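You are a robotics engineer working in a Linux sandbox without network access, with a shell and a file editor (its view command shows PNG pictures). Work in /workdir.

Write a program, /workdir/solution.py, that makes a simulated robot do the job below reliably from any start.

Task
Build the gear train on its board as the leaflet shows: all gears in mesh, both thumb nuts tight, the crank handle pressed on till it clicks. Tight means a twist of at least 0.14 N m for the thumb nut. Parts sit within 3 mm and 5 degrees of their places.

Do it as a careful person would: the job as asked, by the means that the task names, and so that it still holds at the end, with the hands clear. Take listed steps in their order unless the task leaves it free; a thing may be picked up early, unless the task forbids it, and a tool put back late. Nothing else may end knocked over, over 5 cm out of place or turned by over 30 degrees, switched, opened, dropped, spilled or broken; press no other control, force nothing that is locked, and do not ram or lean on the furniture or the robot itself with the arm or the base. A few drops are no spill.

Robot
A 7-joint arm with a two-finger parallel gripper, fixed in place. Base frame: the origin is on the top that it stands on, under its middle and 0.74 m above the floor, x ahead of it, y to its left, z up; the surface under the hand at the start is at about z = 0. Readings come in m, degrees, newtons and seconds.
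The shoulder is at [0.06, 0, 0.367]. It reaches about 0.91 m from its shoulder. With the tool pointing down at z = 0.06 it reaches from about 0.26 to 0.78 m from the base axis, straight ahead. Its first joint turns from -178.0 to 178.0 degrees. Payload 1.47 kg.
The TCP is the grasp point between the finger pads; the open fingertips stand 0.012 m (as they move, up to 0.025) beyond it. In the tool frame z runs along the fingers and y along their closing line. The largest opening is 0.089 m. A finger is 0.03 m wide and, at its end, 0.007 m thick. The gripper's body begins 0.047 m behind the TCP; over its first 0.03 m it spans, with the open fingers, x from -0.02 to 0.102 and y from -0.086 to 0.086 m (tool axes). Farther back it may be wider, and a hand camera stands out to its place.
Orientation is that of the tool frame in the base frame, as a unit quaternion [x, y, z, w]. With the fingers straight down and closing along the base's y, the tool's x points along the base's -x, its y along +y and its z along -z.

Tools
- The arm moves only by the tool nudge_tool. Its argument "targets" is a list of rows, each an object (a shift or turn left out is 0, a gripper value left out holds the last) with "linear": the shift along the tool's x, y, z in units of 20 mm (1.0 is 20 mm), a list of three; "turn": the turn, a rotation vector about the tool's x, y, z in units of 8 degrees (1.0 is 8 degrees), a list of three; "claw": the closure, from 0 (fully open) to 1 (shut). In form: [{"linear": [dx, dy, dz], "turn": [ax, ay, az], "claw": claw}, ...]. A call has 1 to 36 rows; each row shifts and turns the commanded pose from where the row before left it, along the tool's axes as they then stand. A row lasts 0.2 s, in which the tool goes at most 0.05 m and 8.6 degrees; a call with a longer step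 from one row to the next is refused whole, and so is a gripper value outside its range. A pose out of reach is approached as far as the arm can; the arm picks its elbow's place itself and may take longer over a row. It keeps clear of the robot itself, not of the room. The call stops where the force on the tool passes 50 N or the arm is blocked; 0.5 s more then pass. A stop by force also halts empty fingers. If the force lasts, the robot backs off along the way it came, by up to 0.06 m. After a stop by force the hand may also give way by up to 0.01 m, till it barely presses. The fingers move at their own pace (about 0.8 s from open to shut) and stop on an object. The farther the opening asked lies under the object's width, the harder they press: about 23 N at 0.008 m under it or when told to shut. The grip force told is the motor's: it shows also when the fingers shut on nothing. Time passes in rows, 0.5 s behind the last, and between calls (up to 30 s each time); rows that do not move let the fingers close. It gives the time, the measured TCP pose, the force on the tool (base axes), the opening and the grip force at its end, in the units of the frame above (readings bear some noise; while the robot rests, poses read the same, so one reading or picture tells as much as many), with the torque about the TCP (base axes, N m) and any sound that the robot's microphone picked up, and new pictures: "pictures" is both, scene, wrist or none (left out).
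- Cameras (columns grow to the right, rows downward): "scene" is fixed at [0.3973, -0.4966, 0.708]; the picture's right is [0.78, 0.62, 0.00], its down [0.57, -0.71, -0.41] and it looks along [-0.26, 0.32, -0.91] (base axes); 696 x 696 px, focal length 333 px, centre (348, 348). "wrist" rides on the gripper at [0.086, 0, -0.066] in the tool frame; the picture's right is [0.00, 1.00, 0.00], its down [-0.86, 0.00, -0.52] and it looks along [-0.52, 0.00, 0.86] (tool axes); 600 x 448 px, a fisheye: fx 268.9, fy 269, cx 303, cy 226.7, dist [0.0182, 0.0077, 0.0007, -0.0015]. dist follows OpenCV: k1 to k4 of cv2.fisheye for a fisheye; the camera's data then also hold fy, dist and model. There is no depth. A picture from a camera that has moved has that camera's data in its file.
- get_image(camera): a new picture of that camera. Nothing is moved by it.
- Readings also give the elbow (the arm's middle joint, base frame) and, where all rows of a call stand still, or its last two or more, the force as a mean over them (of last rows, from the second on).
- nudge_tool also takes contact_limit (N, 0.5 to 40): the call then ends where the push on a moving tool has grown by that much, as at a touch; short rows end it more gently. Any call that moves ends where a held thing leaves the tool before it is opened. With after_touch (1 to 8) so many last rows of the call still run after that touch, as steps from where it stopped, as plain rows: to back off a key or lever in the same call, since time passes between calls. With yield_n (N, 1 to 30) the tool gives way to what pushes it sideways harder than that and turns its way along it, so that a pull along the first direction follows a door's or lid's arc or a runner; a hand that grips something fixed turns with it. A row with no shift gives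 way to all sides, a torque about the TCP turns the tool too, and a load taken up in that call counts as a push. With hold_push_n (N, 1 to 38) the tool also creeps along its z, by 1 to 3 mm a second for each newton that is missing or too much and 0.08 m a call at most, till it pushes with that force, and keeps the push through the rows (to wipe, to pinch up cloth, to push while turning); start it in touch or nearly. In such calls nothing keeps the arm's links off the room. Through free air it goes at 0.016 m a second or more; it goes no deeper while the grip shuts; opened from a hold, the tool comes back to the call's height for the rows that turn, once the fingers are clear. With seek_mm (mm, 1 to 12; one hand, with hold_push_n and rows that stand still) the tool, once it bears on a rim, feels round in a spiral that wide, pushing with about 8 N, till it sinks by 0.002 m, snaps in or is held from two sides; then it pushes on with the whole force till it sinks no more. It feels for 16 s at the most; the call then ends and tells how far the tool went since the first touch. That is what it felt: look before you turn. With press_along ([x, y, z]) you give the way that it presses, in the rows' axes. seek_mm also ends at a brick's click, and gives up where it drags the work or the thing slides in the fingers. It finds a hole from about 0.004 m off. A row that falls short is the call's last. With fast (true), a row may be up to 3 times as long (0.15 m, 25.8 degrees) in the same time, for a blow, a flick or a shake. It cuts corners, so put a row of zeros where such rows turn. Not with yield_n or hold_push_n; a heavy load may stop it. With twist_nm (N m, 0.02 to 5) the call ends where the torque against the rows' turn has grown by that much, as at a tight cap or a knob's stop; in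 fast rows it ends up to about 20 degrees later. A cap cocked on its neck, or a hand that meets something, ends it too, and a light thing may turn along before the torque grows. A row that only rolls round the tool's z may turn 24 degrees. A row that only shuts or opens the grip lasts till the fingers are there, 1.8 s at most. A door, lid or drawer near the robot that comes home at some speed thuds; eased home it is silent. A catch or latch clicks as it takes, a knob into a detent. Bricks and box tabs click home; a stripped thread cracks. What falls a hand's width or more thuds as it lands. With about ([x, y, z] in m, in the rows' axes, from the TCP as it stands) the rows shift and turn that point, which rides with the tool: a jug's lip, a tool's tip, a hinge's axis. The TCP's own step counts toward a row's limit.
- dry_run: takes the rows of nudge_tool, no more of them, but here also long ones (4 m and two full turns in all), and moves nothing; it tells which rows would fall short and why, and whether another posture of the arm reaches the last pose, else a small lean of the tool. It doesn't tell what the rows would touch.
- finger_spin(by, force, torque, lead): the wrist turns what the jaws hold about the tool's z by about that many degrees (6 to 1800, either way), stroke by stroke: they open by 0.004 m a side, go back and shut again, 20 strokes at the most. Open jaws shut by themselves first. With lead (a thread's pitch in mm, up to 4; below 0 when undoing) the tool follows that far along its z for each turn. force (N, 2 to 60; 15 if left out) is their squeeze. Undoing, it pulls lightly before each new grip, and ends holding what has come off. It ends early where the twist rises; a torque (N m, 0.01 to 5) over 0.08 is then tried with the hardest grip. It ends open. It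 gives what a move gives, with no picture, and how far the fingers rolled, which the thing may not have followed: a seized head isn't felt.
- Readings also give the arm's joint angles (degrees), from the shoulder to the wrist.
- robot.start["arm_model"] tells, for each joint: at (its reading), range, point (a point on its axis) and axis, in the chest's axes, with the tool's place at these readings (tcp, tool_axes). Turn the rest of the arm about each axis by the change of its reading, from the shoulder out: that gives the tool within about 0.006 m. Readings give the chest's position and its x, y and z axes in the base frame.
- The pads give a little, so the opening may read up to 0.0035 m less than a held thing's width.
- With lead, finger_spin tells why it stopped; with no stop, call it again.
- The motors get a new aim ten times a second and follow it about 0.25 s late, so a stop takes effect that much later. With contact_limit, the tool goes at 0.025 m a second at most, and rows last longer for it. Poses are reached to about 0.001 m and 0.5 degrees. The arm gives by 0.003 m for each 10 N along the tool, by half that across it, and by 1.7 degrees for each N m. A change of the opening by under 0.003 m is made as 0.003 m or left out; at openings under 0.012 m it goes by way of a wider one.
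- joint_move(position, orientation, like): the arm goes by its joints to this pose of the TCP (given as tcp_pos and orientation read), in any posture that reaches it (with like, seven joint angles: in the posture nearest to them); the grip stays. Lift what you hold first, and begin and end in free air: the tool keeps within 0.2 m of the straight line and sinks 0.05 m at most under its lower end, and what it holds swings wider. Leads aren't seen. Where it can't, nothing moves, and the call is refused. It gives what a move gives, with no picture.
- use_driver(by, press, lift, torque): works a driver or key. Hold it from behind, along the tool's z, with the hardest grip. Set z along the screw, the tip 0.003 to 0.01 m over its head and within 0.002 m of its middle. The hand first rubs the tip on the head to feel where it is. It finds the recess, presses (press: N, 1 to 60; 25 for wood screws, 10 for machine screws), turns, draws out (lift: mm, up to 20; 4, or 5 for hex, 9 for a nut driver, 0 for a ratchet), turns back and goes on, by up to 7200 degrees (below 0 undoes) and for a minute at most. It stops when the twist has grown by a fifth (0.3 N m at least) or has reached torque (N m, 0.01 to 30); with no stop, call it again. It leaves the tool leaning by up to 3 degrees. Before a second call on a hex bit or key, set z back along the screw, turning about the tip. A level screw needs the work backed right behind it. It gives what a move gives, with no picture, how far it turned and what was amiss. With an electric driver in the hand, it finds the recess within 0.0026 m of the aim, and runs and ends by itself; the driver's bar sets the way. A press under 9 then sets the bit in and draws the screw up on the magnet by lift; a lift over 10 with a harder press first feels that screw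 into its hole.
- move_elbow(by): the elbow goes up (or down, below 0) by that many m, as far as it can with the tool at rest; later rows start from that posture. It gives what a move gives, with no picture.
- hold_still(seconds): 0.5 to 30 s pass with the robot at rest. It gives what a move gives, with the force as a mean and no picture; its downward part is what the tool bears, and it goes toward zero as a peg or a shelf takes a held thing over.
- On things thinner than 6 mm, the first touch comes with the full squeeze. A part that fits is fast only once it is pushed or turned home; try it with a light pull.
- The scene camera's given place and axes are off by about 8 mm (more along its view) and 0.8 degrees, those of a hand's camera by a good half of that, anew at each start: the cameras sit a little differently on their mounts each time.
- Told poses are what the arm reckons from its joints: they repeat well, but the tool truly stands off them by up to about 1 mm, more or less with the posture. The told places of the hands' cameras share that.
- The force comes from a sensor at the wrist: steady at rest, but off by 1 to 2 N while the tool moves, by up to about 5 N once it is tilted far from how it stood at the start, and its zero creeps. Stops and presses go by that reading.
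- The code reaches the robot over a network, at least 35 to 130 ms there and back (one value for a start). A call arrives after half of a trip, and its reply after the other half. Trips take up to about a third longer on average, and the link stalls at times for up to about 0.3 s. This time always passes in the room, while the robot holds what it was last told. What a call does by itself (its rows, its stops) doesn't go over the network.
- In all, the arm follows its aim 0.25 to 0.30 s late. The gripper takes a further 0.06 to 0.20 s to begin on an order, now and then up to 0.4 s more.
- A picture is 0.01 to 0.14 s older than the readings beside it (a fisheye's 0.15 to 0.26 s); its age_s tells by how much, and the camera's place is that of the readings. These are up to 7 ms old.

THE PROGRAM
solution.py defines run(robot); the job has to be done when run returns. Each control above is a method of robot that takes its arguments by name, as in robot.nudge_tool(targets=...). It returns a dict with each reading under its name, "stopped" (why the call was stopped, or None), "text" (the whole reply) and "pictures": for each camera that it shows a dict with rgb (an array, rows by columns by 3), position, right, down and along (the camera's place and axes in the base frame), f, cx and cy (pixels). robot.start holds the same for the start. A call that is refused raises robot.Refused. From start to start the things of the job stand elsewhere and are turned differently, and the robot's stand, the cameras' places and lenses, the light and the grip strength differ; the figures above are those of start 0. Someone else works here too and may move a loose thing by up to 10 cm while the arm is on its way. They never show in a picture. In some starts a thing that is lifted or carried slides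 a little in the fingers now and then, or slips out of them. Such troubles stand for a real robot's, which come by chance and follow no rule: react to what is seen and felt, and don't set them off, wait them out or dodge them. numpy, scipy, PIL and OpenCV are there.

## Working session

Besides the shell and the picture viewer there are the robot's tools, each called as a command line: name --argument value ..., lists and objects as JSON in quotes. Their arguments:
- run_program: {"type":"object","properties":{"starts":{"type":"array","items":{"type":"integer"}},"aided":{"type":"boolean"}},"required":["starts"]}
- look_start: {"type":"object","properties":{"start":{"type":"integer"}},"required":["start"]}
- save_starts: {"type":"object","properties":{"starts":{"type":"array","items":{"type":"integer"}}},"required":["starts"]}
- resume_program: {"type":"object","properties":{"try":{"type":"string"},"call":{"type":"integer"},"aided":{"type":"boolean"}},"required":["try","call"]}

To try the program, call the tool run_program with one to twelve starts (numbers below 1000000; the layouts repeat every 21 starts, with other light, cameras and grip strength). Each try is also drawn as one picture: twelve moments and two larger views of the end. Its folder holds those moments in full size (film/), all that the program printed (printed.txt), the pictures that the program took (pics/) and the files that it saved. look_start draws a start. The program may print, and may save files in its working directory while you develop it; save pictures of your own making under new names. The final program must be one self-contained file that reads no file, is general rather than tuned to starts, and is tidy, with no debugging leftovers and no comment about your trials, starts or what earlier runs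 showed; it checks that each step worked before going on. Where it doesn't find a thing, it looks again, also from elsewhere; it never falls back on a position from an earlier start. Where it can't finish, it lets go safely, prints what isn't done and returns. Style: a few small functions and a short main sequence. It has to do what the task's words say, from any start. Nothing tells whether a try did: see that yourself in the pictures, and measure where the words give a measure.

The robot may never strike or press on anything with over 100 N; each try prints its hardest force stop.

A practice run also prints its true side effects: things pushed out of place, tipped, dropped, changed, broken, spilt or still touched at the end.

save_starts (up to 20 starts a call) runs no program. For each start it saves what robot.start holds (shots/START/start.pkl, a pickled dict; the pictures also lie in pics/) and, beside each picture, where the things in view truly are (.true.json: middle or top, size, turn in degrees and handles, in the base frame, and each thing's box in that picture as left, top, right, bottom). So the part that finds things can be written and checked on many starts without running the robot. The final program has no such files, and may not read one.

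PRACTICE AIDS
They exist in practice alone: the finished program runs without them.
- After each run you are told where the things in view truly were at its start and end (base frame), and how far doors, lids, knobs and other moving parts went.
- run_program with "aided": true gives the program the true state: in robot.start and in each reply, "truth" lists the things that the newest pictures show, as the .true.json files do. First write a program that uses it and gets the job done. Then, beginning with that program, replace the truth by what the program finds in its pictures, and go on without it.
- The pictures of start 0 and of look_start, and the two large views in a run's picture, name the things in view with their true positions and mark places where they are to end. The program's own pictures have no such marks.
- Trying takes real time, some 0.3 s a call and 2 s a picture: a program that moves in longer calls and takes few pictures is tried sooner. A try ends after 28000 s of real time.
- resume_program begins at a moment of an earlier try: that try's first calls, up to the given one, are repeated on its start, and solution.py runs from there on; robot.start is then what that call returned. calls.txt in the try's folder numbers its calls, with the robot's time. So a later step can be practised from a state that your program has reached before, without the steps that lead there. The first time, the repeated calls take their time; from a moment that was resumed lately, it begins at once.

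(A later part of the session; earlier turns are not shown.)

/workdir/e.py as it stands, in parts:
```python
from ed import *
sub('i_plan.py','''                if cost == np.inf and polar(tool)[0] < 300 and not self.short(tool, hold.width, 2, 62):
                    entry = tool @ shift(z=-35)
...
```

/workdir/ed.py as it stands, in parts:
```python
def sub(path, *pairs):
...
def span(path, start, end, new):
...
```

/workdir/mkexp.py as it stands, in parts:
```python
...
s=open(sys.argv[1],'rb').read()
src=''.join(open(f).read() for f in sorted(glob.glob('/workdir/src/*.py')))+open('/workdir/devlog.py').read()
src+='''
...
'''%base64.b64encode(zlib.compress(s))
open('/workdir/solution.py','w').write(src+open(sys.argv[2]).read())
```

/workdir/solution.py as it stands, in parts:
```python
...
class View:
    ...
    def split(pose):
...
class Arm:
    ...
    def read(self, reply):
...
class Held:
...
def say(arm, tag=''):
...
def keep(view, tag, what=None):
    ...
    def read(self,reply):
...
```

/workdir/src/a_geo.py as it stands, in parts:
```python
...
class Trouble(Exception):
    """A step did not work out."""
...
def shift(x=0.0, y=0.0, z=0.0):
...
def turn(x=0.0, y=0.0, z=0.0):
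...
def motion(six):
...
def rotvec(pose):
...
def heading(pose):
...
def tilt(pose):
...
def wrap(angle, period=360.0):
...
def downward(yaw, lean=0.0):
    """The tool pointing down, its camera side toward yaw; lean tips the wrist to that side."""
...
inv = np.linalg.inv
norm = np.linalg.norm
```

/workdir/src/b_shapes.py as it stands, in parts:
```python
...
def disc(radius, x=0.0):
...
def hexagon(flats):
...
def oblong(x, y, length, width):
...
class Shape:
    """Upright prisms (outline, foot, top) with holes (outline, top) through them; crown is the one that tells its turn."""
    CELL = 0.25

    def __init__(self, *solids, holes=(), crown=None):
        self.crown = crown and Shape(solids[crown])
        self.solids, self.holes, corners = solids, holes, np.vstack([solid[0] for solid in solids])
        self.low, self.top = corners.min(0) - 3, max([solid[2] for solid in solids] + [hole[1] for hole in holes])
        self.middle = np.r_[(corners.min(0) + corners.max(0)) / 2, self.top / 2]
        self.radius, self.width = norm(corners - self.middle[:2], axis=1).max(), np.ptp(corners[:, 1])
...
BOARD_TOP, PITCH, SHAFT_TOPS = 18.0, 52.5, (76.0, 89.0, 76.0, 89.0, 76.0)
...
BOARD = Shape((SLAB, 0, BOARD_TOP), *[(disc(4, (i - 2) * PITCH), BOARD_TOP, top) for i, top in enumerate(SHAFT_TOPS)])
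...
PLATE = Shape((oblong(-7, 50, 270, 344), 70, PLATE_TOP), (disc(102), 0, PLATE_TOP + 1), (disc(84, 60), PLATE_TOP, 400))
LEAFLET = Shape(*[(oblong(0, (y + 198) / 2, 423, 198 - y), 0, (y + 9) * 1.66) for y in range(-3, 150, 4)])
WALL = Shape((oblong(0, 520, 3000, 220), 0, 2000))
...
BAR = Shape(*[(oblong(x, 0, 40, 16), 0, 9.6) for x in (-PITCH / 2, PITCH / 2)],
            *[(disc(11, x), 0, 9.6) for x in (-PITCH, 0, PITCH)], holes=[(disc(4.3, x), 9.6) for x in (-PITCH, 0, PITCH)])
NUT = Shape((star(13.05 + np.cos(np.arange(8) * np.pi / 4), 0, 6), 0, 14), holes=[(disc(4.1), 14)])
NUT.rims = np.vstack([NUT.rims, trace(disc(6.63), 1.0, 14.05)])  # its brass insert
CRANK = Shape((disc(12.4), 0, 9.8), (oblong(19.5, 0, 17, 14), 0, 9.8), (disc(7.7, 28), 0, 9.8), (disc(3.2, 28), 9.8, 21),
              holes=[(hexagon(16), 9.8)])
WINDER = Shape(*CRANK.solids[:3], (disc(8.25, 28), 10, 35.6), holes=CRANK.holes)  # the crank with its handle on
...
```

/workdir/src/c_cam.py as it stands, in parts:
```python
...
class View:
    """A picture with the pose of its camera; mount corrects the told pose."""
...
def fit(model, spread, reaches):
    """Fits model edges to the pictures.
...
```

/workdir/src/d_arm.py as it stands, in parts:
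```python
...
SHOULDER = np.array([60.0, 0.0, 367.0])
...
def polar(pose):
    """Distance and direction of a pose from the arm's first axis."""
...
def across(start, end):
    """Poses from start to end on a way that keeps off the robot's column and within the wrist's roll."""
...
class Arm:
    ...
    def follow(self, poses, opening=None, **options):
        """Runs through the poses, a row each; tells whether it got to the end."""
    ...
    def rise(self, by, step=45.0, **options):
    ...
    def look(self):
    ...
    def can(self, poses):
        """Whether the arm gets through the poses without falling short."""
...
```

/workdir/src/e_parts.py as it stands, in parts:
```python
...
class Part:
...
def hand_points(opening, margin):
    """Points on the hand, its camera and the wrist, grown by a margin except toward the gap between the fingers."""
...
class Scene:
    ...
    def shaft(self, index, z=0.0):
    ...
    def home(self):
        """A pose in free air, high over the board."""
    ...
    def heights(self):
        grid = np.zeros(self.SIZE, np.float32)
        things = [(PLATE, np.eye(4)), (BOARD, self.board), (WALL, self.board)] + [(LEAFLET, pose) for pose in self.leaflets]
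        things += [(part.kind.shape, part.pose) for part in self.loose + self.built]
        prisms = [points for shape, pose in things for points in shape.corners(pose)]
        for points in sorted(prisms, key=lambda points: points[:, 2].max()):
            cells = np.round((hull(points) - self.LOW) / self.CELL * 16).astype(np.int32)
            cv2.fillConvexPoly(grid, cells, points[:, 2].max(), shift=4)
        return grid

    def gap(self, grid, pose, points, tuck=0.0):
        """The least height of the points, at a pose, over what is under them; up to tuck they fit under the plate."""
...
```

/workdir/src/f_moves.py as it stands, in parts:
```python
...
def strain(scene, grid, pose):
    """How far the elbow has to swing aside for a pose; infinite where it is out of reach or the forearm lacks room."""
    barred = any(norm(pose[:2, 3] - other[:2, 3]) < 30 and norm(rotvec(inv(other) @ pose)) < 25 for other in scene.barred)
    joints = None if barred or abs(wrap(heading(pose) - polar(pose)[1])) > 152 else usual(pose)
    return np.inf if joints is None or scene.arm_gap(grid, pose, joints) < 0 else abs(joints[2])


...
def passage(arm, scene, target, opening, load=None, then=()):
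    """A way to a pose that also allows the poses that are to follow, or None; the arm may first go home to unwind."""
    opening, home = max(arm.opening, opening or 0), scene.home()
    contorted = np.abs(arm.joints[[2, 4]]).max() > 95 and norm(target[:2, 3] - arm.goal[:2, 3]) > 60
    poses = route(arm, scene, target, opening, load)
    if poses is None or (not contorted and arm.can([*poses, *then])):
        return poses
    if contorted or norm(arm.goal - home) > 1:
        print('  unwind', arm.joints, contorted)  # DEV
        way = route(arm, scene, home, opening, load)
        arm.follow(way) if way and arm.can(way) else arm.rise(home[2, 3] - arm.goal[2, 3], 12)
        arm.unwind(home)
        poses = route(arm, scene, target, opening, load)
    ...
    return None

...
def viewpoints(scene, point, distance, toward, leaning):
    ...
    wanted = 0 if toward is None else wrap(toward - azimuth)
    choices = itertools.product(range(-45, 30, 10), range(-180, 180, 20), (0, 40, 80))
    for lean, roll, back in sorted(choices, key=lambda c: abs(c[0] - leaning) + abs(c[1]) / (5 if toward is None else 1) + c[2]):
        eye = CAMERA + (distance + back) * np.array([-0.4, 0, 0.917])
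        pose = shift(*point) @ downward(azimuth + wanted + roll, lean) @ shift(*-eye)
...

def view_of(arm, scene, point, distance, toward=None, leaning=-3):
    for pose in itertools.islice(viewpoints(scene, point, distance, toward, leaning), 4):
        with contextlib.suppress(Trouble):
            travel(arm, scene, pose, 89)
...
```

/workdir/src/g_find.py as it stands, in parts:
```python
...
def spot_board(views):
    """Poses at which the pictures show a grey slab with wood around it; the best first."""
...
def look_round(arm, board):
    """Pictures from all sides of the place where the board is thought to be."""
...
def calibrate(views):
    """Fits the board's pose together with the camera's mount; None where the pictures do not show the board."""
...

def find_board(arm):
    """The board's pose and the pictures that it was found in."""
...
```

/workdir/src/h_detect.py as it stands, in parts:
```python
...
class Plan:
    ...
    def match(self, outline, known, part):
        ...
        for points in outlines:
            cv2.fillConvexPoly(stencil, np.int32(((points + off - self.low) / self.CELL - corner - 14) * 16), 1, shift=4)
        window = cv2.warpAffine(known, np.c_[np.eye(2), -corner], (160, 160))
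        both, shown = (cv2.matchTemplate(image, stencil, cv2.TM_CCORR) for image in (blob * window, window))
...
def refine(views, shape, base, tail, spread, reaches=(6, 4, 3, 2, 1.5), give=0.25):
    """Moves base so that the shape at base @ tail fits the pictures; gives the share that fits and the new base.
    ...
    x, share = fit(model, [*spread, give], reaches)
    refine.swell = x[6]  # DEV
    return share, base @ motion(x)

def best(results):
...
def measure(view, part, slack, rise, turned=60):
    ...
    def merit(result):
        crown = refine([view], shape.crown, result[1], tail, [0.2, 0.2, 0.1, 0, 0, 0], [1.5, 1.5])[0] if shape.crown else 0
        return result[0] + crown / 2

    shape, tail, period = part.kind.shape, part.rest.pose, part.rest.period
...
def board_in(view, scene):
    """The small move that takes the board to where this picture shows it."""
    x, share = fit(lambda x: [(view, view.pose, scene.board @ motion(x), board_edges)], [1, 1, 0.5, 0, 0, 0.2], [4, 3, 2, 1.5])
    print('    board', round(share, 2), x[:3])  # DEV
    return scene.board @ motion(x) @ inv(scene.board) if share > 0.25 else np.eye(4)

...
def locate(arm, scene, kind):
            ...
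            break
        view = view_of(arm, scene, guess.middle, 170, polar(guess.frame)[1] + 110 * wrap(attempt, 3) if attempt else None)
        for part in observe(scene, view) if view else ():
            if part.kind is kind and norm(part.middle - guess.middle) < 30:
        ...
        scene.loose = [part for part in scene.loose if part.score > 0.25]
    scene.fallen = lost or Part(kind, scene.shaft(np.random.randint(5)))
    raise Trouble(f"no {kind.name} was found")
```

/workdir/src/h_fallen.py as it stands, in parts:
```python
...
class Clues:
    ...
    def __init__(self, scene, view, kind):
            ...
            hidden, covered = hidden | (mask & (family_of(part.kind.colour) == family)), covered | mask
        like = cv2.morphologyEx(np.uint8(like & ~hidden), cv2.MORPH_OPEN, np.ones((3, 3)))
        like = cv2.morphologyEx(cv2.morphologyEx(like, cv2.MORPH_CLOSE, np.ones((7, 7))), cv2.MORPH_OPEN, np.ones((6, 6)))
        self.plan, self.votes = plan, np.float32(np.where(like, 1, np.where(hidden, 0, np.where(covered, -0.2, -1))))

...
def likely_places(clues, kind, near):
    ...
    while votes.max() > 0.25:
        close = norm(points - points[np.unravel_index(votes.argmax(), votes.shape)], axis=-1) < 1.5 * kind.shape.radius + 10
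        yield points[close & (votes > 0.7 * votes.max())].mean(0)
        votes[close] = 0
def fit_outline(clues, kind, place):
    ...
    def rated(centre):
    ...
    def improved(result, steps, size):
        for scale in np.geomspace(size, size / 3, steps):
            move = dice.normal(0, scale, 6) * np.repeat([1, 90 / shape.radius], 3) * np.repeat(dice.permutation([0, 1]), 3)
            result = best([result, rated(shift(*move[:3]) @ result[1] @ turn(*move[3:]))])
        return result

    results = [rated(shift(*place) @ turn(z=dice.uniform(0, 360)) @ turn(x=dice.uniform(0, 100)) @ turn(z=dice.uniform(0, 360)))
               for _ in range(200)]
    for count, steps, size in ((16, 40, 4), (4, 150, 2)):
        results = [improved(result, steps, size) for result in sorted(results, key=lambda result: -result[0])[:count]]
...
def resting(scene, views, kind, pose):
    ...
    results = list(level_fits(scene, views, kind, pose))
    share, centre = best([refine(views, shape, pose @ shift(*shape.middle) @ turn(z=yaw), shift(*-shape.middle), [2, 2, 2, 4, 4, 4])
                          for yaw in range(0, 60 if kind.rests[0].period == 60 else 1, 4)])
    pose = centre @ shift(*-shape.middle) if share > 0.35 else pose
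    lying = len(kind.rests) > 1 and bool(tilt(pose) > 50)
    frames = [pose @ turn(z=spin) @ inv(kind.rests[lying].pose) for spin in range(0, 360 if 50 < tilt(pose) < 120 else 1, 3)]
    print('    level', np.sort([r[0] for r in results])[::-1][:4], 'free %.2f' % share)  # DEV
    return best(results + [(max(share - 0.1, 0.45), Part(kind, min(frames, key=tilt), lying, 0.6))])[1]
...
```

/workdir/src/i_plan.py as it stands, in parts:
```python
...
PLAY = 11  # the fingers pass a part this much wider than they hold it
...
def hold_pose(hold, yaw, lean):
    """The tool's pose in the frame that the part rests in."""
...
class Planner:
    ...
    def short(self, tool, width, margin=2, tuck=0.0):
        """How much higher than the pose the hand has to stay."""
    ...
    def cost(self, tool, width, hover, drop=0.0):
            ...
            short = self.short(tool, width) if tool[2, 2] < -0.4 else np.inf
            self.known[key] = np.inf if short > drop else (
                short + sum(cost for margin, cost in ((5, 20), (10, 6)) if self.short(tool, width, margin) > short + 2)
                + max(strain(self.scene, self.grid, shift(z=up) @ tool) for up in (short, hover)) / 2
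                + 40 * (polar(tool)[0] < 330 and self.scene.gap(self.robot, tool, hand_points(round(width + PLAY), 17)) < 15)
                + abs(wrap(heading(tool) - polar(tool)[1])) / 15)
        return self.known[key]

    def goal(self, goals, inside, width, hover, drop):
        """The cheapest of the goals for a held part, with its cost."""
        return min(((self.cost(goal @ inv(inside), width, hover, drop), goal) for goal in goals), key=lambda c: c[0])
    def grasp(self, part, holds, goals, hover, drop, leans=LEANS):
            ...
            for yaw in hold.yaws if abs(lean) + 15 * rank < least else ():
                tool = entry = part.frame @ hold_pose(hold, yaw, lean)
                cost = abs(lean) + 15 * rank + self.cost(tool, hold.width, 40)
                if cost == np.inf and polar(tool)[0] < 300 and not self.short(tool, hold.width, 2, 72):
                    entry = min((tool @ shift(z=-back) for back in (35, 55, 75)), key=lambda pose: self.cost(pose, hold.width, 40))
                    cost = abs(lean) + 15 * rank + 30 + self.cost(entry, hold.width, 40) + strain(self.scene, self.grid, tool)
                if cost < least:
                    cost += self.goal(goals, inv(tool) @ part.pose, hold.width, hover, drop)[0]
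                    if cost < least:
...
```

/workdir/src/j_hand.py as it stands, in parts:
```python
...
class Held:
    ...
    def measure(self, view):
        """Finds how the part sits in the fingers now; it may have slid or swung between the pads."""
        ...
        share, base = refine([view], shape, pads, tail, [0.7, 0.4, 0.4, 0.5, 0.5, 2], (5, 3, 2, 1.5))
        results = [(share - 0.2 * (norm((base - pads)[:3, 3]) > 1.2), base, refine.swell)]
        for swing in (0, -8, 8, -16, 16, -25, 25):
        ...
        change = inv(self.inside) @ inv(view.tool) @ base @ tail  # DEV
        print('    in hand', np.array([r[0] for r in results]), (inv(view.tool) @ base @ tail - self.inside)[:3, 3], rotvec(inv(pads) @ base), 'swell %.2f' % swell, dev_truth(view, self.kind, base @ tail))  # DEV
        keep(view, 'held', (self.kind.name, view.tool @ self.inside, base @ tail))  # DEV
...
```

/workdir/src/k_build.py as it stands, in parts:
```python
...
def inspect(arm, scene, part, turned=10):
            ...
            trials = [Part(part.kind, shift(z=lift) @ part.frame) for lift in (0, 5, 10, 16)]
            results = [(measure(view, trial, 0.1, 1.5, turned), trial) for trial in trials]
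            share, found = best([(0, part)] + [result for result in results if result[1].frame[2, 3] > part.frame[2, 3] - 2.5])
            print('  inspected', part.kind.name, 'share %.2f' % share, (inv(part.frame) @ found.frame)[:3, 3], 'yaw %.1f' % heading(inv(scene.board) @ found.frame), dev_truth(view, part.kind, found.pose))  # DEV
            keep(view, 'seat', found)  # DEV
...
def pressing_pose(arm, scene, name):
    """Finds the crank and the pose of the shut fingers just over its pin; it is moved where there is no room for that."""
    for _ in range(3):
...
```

```bash
cd /workdir
cat > mkfinal.py <<'EOF'
"""builds the final solution.py: src/*.py without the DEV lines"""
import glob,re,py_compile
text=''
for f in sorted(glob.glob('/workdir/src/*.py')):
    lines=[l.rstrip() for l in open(f).read().split('\n') if not l.rstrip().endswith('# DEV')]
    text+='\n'.join(lines).strip('\n')+'\n\n\n'
text=re.sub(r'\n{4,}','\n\n\n',text).rstrip('\n')+'\n'
open('/workdir/solution.py','w').write(text)
py_compile.compile('/workdir/solution.py',doraise=True)
print(len(text.split('\n')),'lines')
for i,l in enumerate(text.split('\n'),1):
    if len(l)>120: print(i,len(l),l.strip()[:60])
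for w in ('say(','keep(','dev_','DEV','swell','open(','truth'):
    for i,l in enumerate(text.split('\n'),1):
        if w in l: print('FOUND',w,i,l.strip()[:80])
EOF
python mkfinal.py; python -m pyflakes solution.py 2>&1 | head; grep -n "; keep\|; dev_" src/*.py | grep -v "# DEV"
```

```text
1608 lines
100 123 """Upright prisms (outline, foot, top) with holes (outline, 
188 122 *[(disc(11, x), 0, 9.6) for x in (-PITCH, 0, PITCH)], holes=
191 121 CRANK = Shape((disc(12.4), 0, 9.8), (oblong(19.5, 0, 17, 14)
552 124 things = [(PLATE, np.eye(4)), (BOARD, self.board), (WALL, se
580 122 barred = any(norm(pose[:2, 3] - other[:2, 3]) < 30 and norm(
645 129 for lean, roll, back in sorted(choices, key=lambda c: abs(c[
812 121 cv2.fillConvexPoly(stencil, np.int32(((points + off - self.l
942 123 crown = refine([view], shape.crown, result[1], tail, [0.2, 0
969 127 x, share = fit(lambda x: [(view, view.pose, scene.board @ mo
1005 122 view = view_of(arm, scene, guess.middle, 170, polar(guess.fr
1041 122 like = cv2.morphologyEx(cv2.morphologyEx(like, cv2.MORPH_CLO
1060 124 close = norm(points - points[np.unravel_index(votes.argmax()
1075 123 move = dice.normal(0, scale, 6) * np.repeat([1, 90 / shape.r
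1079 128 results = [rated(shift(*place) @ turn(z=dice.uniform(0, 360)
1101 132 share, centre = best([refine(views, shape, pose @ shift(*sha
1105 125 frames = [pose @ turn(z=spin) @ inv(kind.rests[lying].pose) 
1156 125 + 40 * (polar(tool)[0] < 330 and self.scene.gap(self.robot, 
1172 131 entry = min((tool @ shift(z=-back) for back in (35, 55, 75))
1173 126 cost = abs(lean) + 15 * rank + 30 + self.cost(entry, hold.wi
1398 127 share, found = best([(0, part)] + [result for result in resu
1547 122 """Finds the crank and the pose of the shut fingers just ove
FOUND swell 926 Blur and chamfers change how large a thing looks, so the fit may swell the shape
FOUND swell 928 swell = shift(*shape.middle) @ np.diag([1 + (x[6] - 0.08) / shape.radius] * 3 + 
FOUND swell 929 return [(view, view.pose, base @ motion(x) @ tail @ swell, shape.edges) for view
FOUND swell 1220 results = [(share - 0.2 * (norm((base - pads)[:3, 3]) > 1.2), base, refine.swell
FOUND swell 1224 results.append((share - (0.1 if swing else 0.06), base, refine.swell))
FOUND swell 1225 share, base, swell = best(results)
python3.13: No module named pyflakes
```

```bash
cd /workdir && cp -r src src_ctx7 && cat > /tmp/t1.py <<'EOF'
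import sys; sys.path.insert(0,'/workdir')
from ed import *
sub('b_shapes.py',
'"""Upright prisms (outline, foot, top) with holes (outline, top) through them; crown is the one that tells its turn."""',
'"""Upright prisms (outline, foot, top) with holes (outline, top); crown is the prism that tells its turn."""',
'''            *[(disc(11, x), 0, 9.6) for x in (-PITCH, 0, PITCH)], holes=[(disc(4.3, x), 9.6) for x in (-PITCH, 0, PITCH)])''',
'''            *[(disc(11, x), 0, 9.6) for x in (-PITCH, 0, PITCH)],
            holes=[(disc(4.3, x), 9.6) for x in (-PITCH, 0, PITCH)])''',
'''CRANK = Shape((disc(12.4), 0, 9.8), (oblong(19.5, 0, 17, 14), 0, 9.8), (disc(7.7, 28), 0, 9.8), (disc(3.2, 28), 9.8, 21),
              holes=[(hexagon(16), 9.8)])''',
'''CRANK = Shape((disc(12.4), 0, 9.8), (oblong(19.5, 0, 17, 14), 0, 9.8), (disc(7.7, 28), 0, 9.8),
              (disc(3.2, 28), 9.8, 21), holes=[(hexagon(16), 9.8)])''')
sub('e_parts.py',
'''        things = [(PLATE, np.eye(4)), (BOARD, self.board), (WALL, self.board)] + [(LEAFLET, pose) for pose in self.leaflets]
''','''        things = [(PLATE, np.eye(4)), (BOARD, self.board), (WALL, self.board)]
        things += [(LEAFLET, pose) for pose in self.leaflets]
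''')
sub('f_moves.py',
'''    barred = any(norm(pose[:2, 3] - other[:2, 3]) < 30 and norm(rotvec(inv(other) @ pose)) < 25 for other in scene.barred)
''','''    barred = any(norm((pose - other)[:2, 3]) < 30 and norm(rotvec(inv(other) @ pose)) < 25 for other in scene.barred)
''',
'''        arm.follow(way) if way and arm.can(way) else arm.rise(home[2, 3] - arm.goal[2, 3], 12)
''','''        if way and arm.can(way):
            arm.follow(way)
        else:
            arm.rise(home[2, 3] - arm.goal[2, 3], 12)
''',
'''    choices = itertools.product(range(-45, 30, 10), range(-180, 180, 20), (0, 40, 80))
    for lean, roll, back in sorted(choices, key=lambda c: abs(c[0] - leaning) + abs(c[1]) / (5 if toward is None else 1) + c[2]):
''','''    choices = sorted(itertools.product(range(-45, 30, 10), range(-180, 180, 20), (0, 40, 80)),
                     key=lambda c: abs(c[0] - leaning) + abs(c[1]) / (5 if toward is None else 1) + c[2])
    for lean, roll, back in choices:
''',
'''def view_of(arm, scene, point, distance, toward=None, leaning=-3):
''','''def view_of(arm, scene, point, distance, toward=None, leaning=-3):
    """A picture of the point, or None where the arm gets to no viewpoint."""
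''')
sub('h_detect.py',
'''            cv2.fillConvexPoly(stencil, np.int32(((points + off - self.low) / self.CELL - corner - 14) * 16), 1, shift=4)
''','''            cells = (points + off - self.low) / self.CELL - corner - 14
            cv2.fillConvexPoly(stencil, np.int32(cells * 16), 1, shift=4)
''',
'''        crown = refine([view], shape.crown, result[1], tail, [0.2, 0.2, 0.1, 0, 0, 0], [1.5, 1.5])[0] if shape.crown else 0
        return result[0] + crown / 2
''','''        if not shape.crown:
            return result[0]
        return result[0] + refine([view], shape.crown, result[1], tail, [0.2, 0.2, 0.1, 0, 0, 0], [1.5, 1.5])[0] / 2
''',
'''    x, share = fit(lambda x: [(view, view.pose, scene.board @ motion(x), board_edges)], [1, 1, 0.5, 0, 0, 0.2], [4, 3, 2, 1.5])
''','''    x, share = fit(lambda x: [(view, view.pose, scene.board @ motion(x), board_edges)],
                   [1, 1, 0.5, 0, 0, 0.2], [4, 3, 2, 1.5])
''',
'''        view = view_of(arm, scene, guess.middle, 170, polar(guess.frame)[1] + 110 * wrap(attempt, 3) if attempt else None)
''','''        side = polar(guess.frame)[1] + 110 * wrap(attempt, 3) if attempt else None
        view = view_of(arm, scene, guess.middle, 170, side)
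''',
'''    refine.swell = x[6]  # DEV
''','',
'''    scene.fallen = lost or Part(kind, scene.shaft(np.random.randint(5)))
''','''    scene.fallen = lost or Part(kind, scene.shaft(np.random.randint(5)))  # to be searched for in every attitude
''')
sub('h_fallen.py',
'''        like = cv2.morphologyEx(np.uint8(like & ~hidden), cv2.MORPH_OPEN, np.ones((3, 3)))
        like = cv2.morphologyEx(cv2.morphologyEx(like, cv2.MORPH_CLOSE, np.ones((7, 7))), cv2.MORPH_OPEN, np.ones((6, 6)))
''','''        like = np.uint8(like & ~hidden)
        for operation, size in ((cv2.MORPH_OPEN, 3), (cv2.MORPH_CLOSE, 7), (cv2.MORPH_OPEN, 6)):
            like = cv2.morphologyEx(like, operation, np.ones((size, size)))
''',
'''        close = norm(points - points[np.unravel_index(votes.argmax(), votes.shape)], axis=-1) < 1.5 * kind.shape.radius + 10
''','''        peak = points[np.unravel_index(votes.argmax(), votes.shape)]
        close = norm(points - peak, axis=-1) < 1.5 * kind.shape.radius + 10
''',
'''            move = dice.normal(0, scale, 6) * np.repeat([1, 90 / shape.radius], 3) * np.repeat(dice.permutation([0, 1]), 3)
''','''            move = dice.normal(0, scale, 6) * np.repeat(dice.permutation([0, 1]) * [1, 90 / shape.radius], 3)
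''',
'''    results = [rated(shift(*place) @ turn(z=dice.uniform(0, 360)) @ turn(x=dice.uniform(0, 100)) @ turn(z=dice.uniform(0, 360)))
               for _ in range(200)]
''','''    results = [rated(shift(*place) @ turn(z=yaw) @ turn(x=lean) @ turn(z=spin))
               for yaw, lean, spin in dice.uniform(0, [360, 100, 360], (200, 3))]
''',
'''    share, centre = best([refine(views, shape, pose @ shift(*shape.middle) @ turn(z=yaw), shift(*-shape.middle), [2, 2, 2, 4, 4, 4])
                          for yaw in range(0, 60 if kind.rests[0].period == 60 else 1, 4)])
    pose = centre @ shift(*-shape.middle) if share > 0.35 else pose
''','''    middle = shift(*shape.middle)
    share, centre = best([refine(views, shape, pose @ middle @ turn(z=yaw), inv(middle), [2, 2, 2, 4, 4, 4])
                          for yaw in range(0, 60 if kind.rests[0].period == 60 else 1, 4)])
    pose = centre @ inv(middle) if share > 0.35 else pose
''',
'''    frames = [pose @ turn(z=spin) @ inv(kind.rests[lying].pose) for spin in range(0, 360 if 50 < tilt(pose) < 120 else 1, 3)]
''','''    frames = [pose @ turn(z=spin) @ inv(kind.rests[lying].pose)
              for spin in range(0, 360 if 50 < tilt(pose) < 120 else 1, 3)]
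''')
sub('i_plan.py',
'''            self.known[key] = np.inf if short > drop else (
                short + sum(cost for margin, cost in ((5, 20), (10, 6)) if self.short(tool, width, margin) > short + 2)
                + max(strain(self.scene, self.grid, shift(z=up) @ tool) for up in (short, hover)) / 2
                + 40 * (polar(tool)[0] < 330 and self.scene.gap(self.robot, tool, hand_points(round(width + PLAY), 17)) < 15)
                + abs(wrap(heading(tool) - polar(tool)[1])) / 15)
''','''            (distance, azimuth), wide = polar(tool), hand_points(round(width + PLAY), 17)
            self.known[key] = np.inf if short > drop else (
                short + sum(cost for margin, cost in ((5, 20), (10, 6)) if self.short(tool, width, margin) > short + 2)
                + max(strain(self.scene, self.grid, shift(z=up) @ tool) for up in (short, hover)) / 2
                + 40 * (distance < 330 and self.scene.gap(self.robot, tool, wide) < 15)
                + abs(wrap(heading(tool) - azimuth)) / 15)
''',
'''                tool = entry = part.frame @ hold_pose(hold, yaw, lean)
                cost = abs(lean) + 15 * rank + self.cost(tool, hold.width, 40)
                if cost == np.inf and polar(tool)[0] < 300 and not self.short(tool, hold.width, 2, 72):
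                    entry = min((tool @ shift(z=-back) for back in (35, 55, 75)), key=lambda pose: self.cost(pose, hold.width, 40))
                    cost = abs(lean) + 15 * rank + 30 + self.cost(entry, hold.width, 40) + strain(self.scene, self.grid, tool)
                if cost < least:
''','''                tool = part.frame @ hold_pose(hold, yaw, lean)
                cost, entry = self.approach(tool, hold.width)
                cost += abs(lean) + 15 * rank
                if cost < least:
''',
'''    def goal(self, goals, inside, width, hover, drop):
''','''    def approach(self, tool, width):
        """The cost of getting to a pose and where to go in from: beside the robot's plate the hand ducks under it."""
        cost = self.cost(tool, width, 40)
        if cost < np.inf or polar(tool)[0] >= 300 or self.short(tool, width, 2, 72):
            return cost, tool
        entry = min((tool @ shift(z=-back) for back in (35, 55, 75)), key=lambda pose: self.cost(pose, width, 40))
        return 30 + self.cost(entry, width, 40) + strain(self.scene, self.grid, tool), entry

    def goal(self, goals, inside, width, hover, drop):
''')
sub('j_hand.py',
"> 1.2), base, refine.swell)]","> 1.2), base)]",
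"else 0.06), base, refine.swell))","else 0.06), base))",
"share, base, swell = best(results)","share, base = best(results)",
" 'swell %.2f' % swell,","")
sub('k_build.py',
'''            results = [(measure(view, trial, 0.1, 1.5, turned), trial) for trial in trials]
            share, found = best([(0, part)] + [result for result in results if result[1].frame[2, 3] > part.frame[2, 3] - 2.5])
''','''            fits = [(measure(view, trial, 0.1, 1.5, turned), trial) for trial in trials]
            share, found = best([(0, part)] + [each for each in fits if each[1].frame[2, 3] > part.frame[2, 3] - 2.5])
''',
'"""Finds the crank and the pose of the shut fingers just over its pin; it is moved where there is no room for that."""',
'"""Finds the crank and the pose of the shut fingers just over its pin; without room for that, it is moved."""')
span('g_find.py','def find_board(arm):',None,'''def overviews(arm):
    """Pictures of the whole table: the fixed camera's, then the hand's from high up."""
    yield View(arm.robot.start["pictures"]["scene"])
    for azimuth in (-45, 0, 45):
        arm.rise(400 - arm.goal[2, 3])
        arm.follow(across(arm.goal, shift(SHOULDER[0], 0, 400) @ turn(z=azimuth) @ shift(300) @ downward(0)))
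        yield arm.look()


def find_board(arm):
    """The board's pose and the pictures that it was found in."""
    for overview in overviews(arm):
        for guess in itertools.islice(spot_board([overview]), 2):
            views = look_round(arm, guess)
            found = calibrate(views) if len(views) > 2 else None
            if found:
                board, arm.mount = found
                for i, v in enumerate(views): v.pose = v.told @ motion(arm.mount); keep(v, f'cal{i}')  # DEV
                return board, [View(view.lens, arm.mount, view.tool, view.opening) for view in views]
    raise Trouble("the board was not found")
''')
EOF
python /tmp/t1.py && python mkfinal.py && ./mk.sh devlog.py && cat e9.py | head -30; cat mkexp.py
```

```text
1640 lines
FOUND swell 944 Blur and chamfers change how large a thing looks, so the fit may swell the shape
FOUND swell 946 swell = shift(*shape.middle) @ np.diag([1 + (x[6] - 0.08) / shape.radius] * 3 + 
FOUND swell 947 return [(view, view.pose, base @ motion(x) @ tail @ swell, shape.edges) for view
1739 solution.py
# deliberate drops near the board at each step (practice only)
_carry=Held.carry; _drop=[False]; _rng=np.random.default_rng()
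def carry(self,arm,scene,goal,height,down_to=None):
    if _drop[0] and (goal[2,3]>15):
        _drop[0]=False
        tool=shift(z=height)@goal@inv(self.inside)
        poses=route(arm,scene,tool,arm.opening,apply(self.inside,self.kind.shape.rims[::3,:3]))
        if poses is not None and arm.can(poses):
            d=_rng.uniform(20,110); k=next(i for i,p in enumerate(poses) if norm(p[:2,3]-tool[:2,3])<d); k=max(k,2)
            if k>30: arm.follow(poses[:k-20]); poses=poses[k-20:]; k=20
            t=rows(arm.goal,[p for a,b in zip([arm.goal,*poses[:k+1]],poses[:k+1]) for p in between(a,b,49,8.5)])
            t[-2]['claw']=float(1-(arm.opening+14)/89)
            arm.read(arm.robot.nudge_tool(targets=t)); arm.goal=arm.pose; arm.rise(15); arm.grip(0)
            say(arm,'DROPPED'); self.check(arm)
    _carry(self,arm,scene,goal,height,down_to)
Held.carry=carry
def tighten(arm,seat):
    held=arm.held; lower(arm,(arm.pose@held.inside)[2,3]-4,0.7); raise Trouble('skip nut')
def persist(arm, scene, step):
    _drop[0]=True
    for attempt in range(5):
        scene.barred = scene.barred if attempt % 4 else []
        print('STEP', step.name, step.shaft, attempt, 't', arm.reply['time_s']); dev_state(arm, scene)
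        try:
            if scene.fallen:
                retrieve(arm, scene)
            if step.name=='thumb nut' and attempt: return True
            (snap_on if step.name == "handle" else install)(arm, scene, step)
            return True
        except (Trouble, arm.robot.Refused) as trouble:
# mkexp.py state.pkl body.py : solution.py = src + devlog + embedded state + body (defines exp(arm,scene))
import sys,pickle,base64,zlib,glob
s=open(sys.argv[1],'rb').read()
src=''.join(open(f).read() for f in sorted(glob.glob('/workdir/src/*.py')))+open('/workdir/devlog.py').read()
src+='''
import pickle,base64,zlib
_S=pickle.loads(zlib.decompress(base64.b64decode(%r)))
def T(arm,*names):
    arm.look()
    th=_robot.last_truth; th=th['things'] if isinstance(th,dict) else th
    print('   TRUTH',[(t['name'],t['centre'],t['yaw'],t['tilt'],t['foot_top_z']) for t in th if any(n in t['name'] for n in names)])
def run(robot):
    dev_start(robot)
    import sys; sys.stdout=_out
    s=_S; arm=Arm(robot); arm.mount=s['mount']
    sc=Scene(s['board'],s['wood']); sc.bare=np.unpackbits(s['bare'])[:sc.bare.size].reshape(sc.SIZE).astype(bool)
    sc.loose=[Part(KINDS[n],f,l,c) for n,f,l,c in s['loose']]; sc.built=[Part(KINDS[n],f) for n,f in s['built']]; sc.leaflets=s['leaflets']
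    sys.stdout=open('log.txt','w',buffering=1)
    try: exp(arm,sc)
    finally: sys.stdout=_out
'''%base64.b64encode(zlib.compress(s))
open('/workdir/solution.py','w').write(src+open(sys.argv[2]).read())
```

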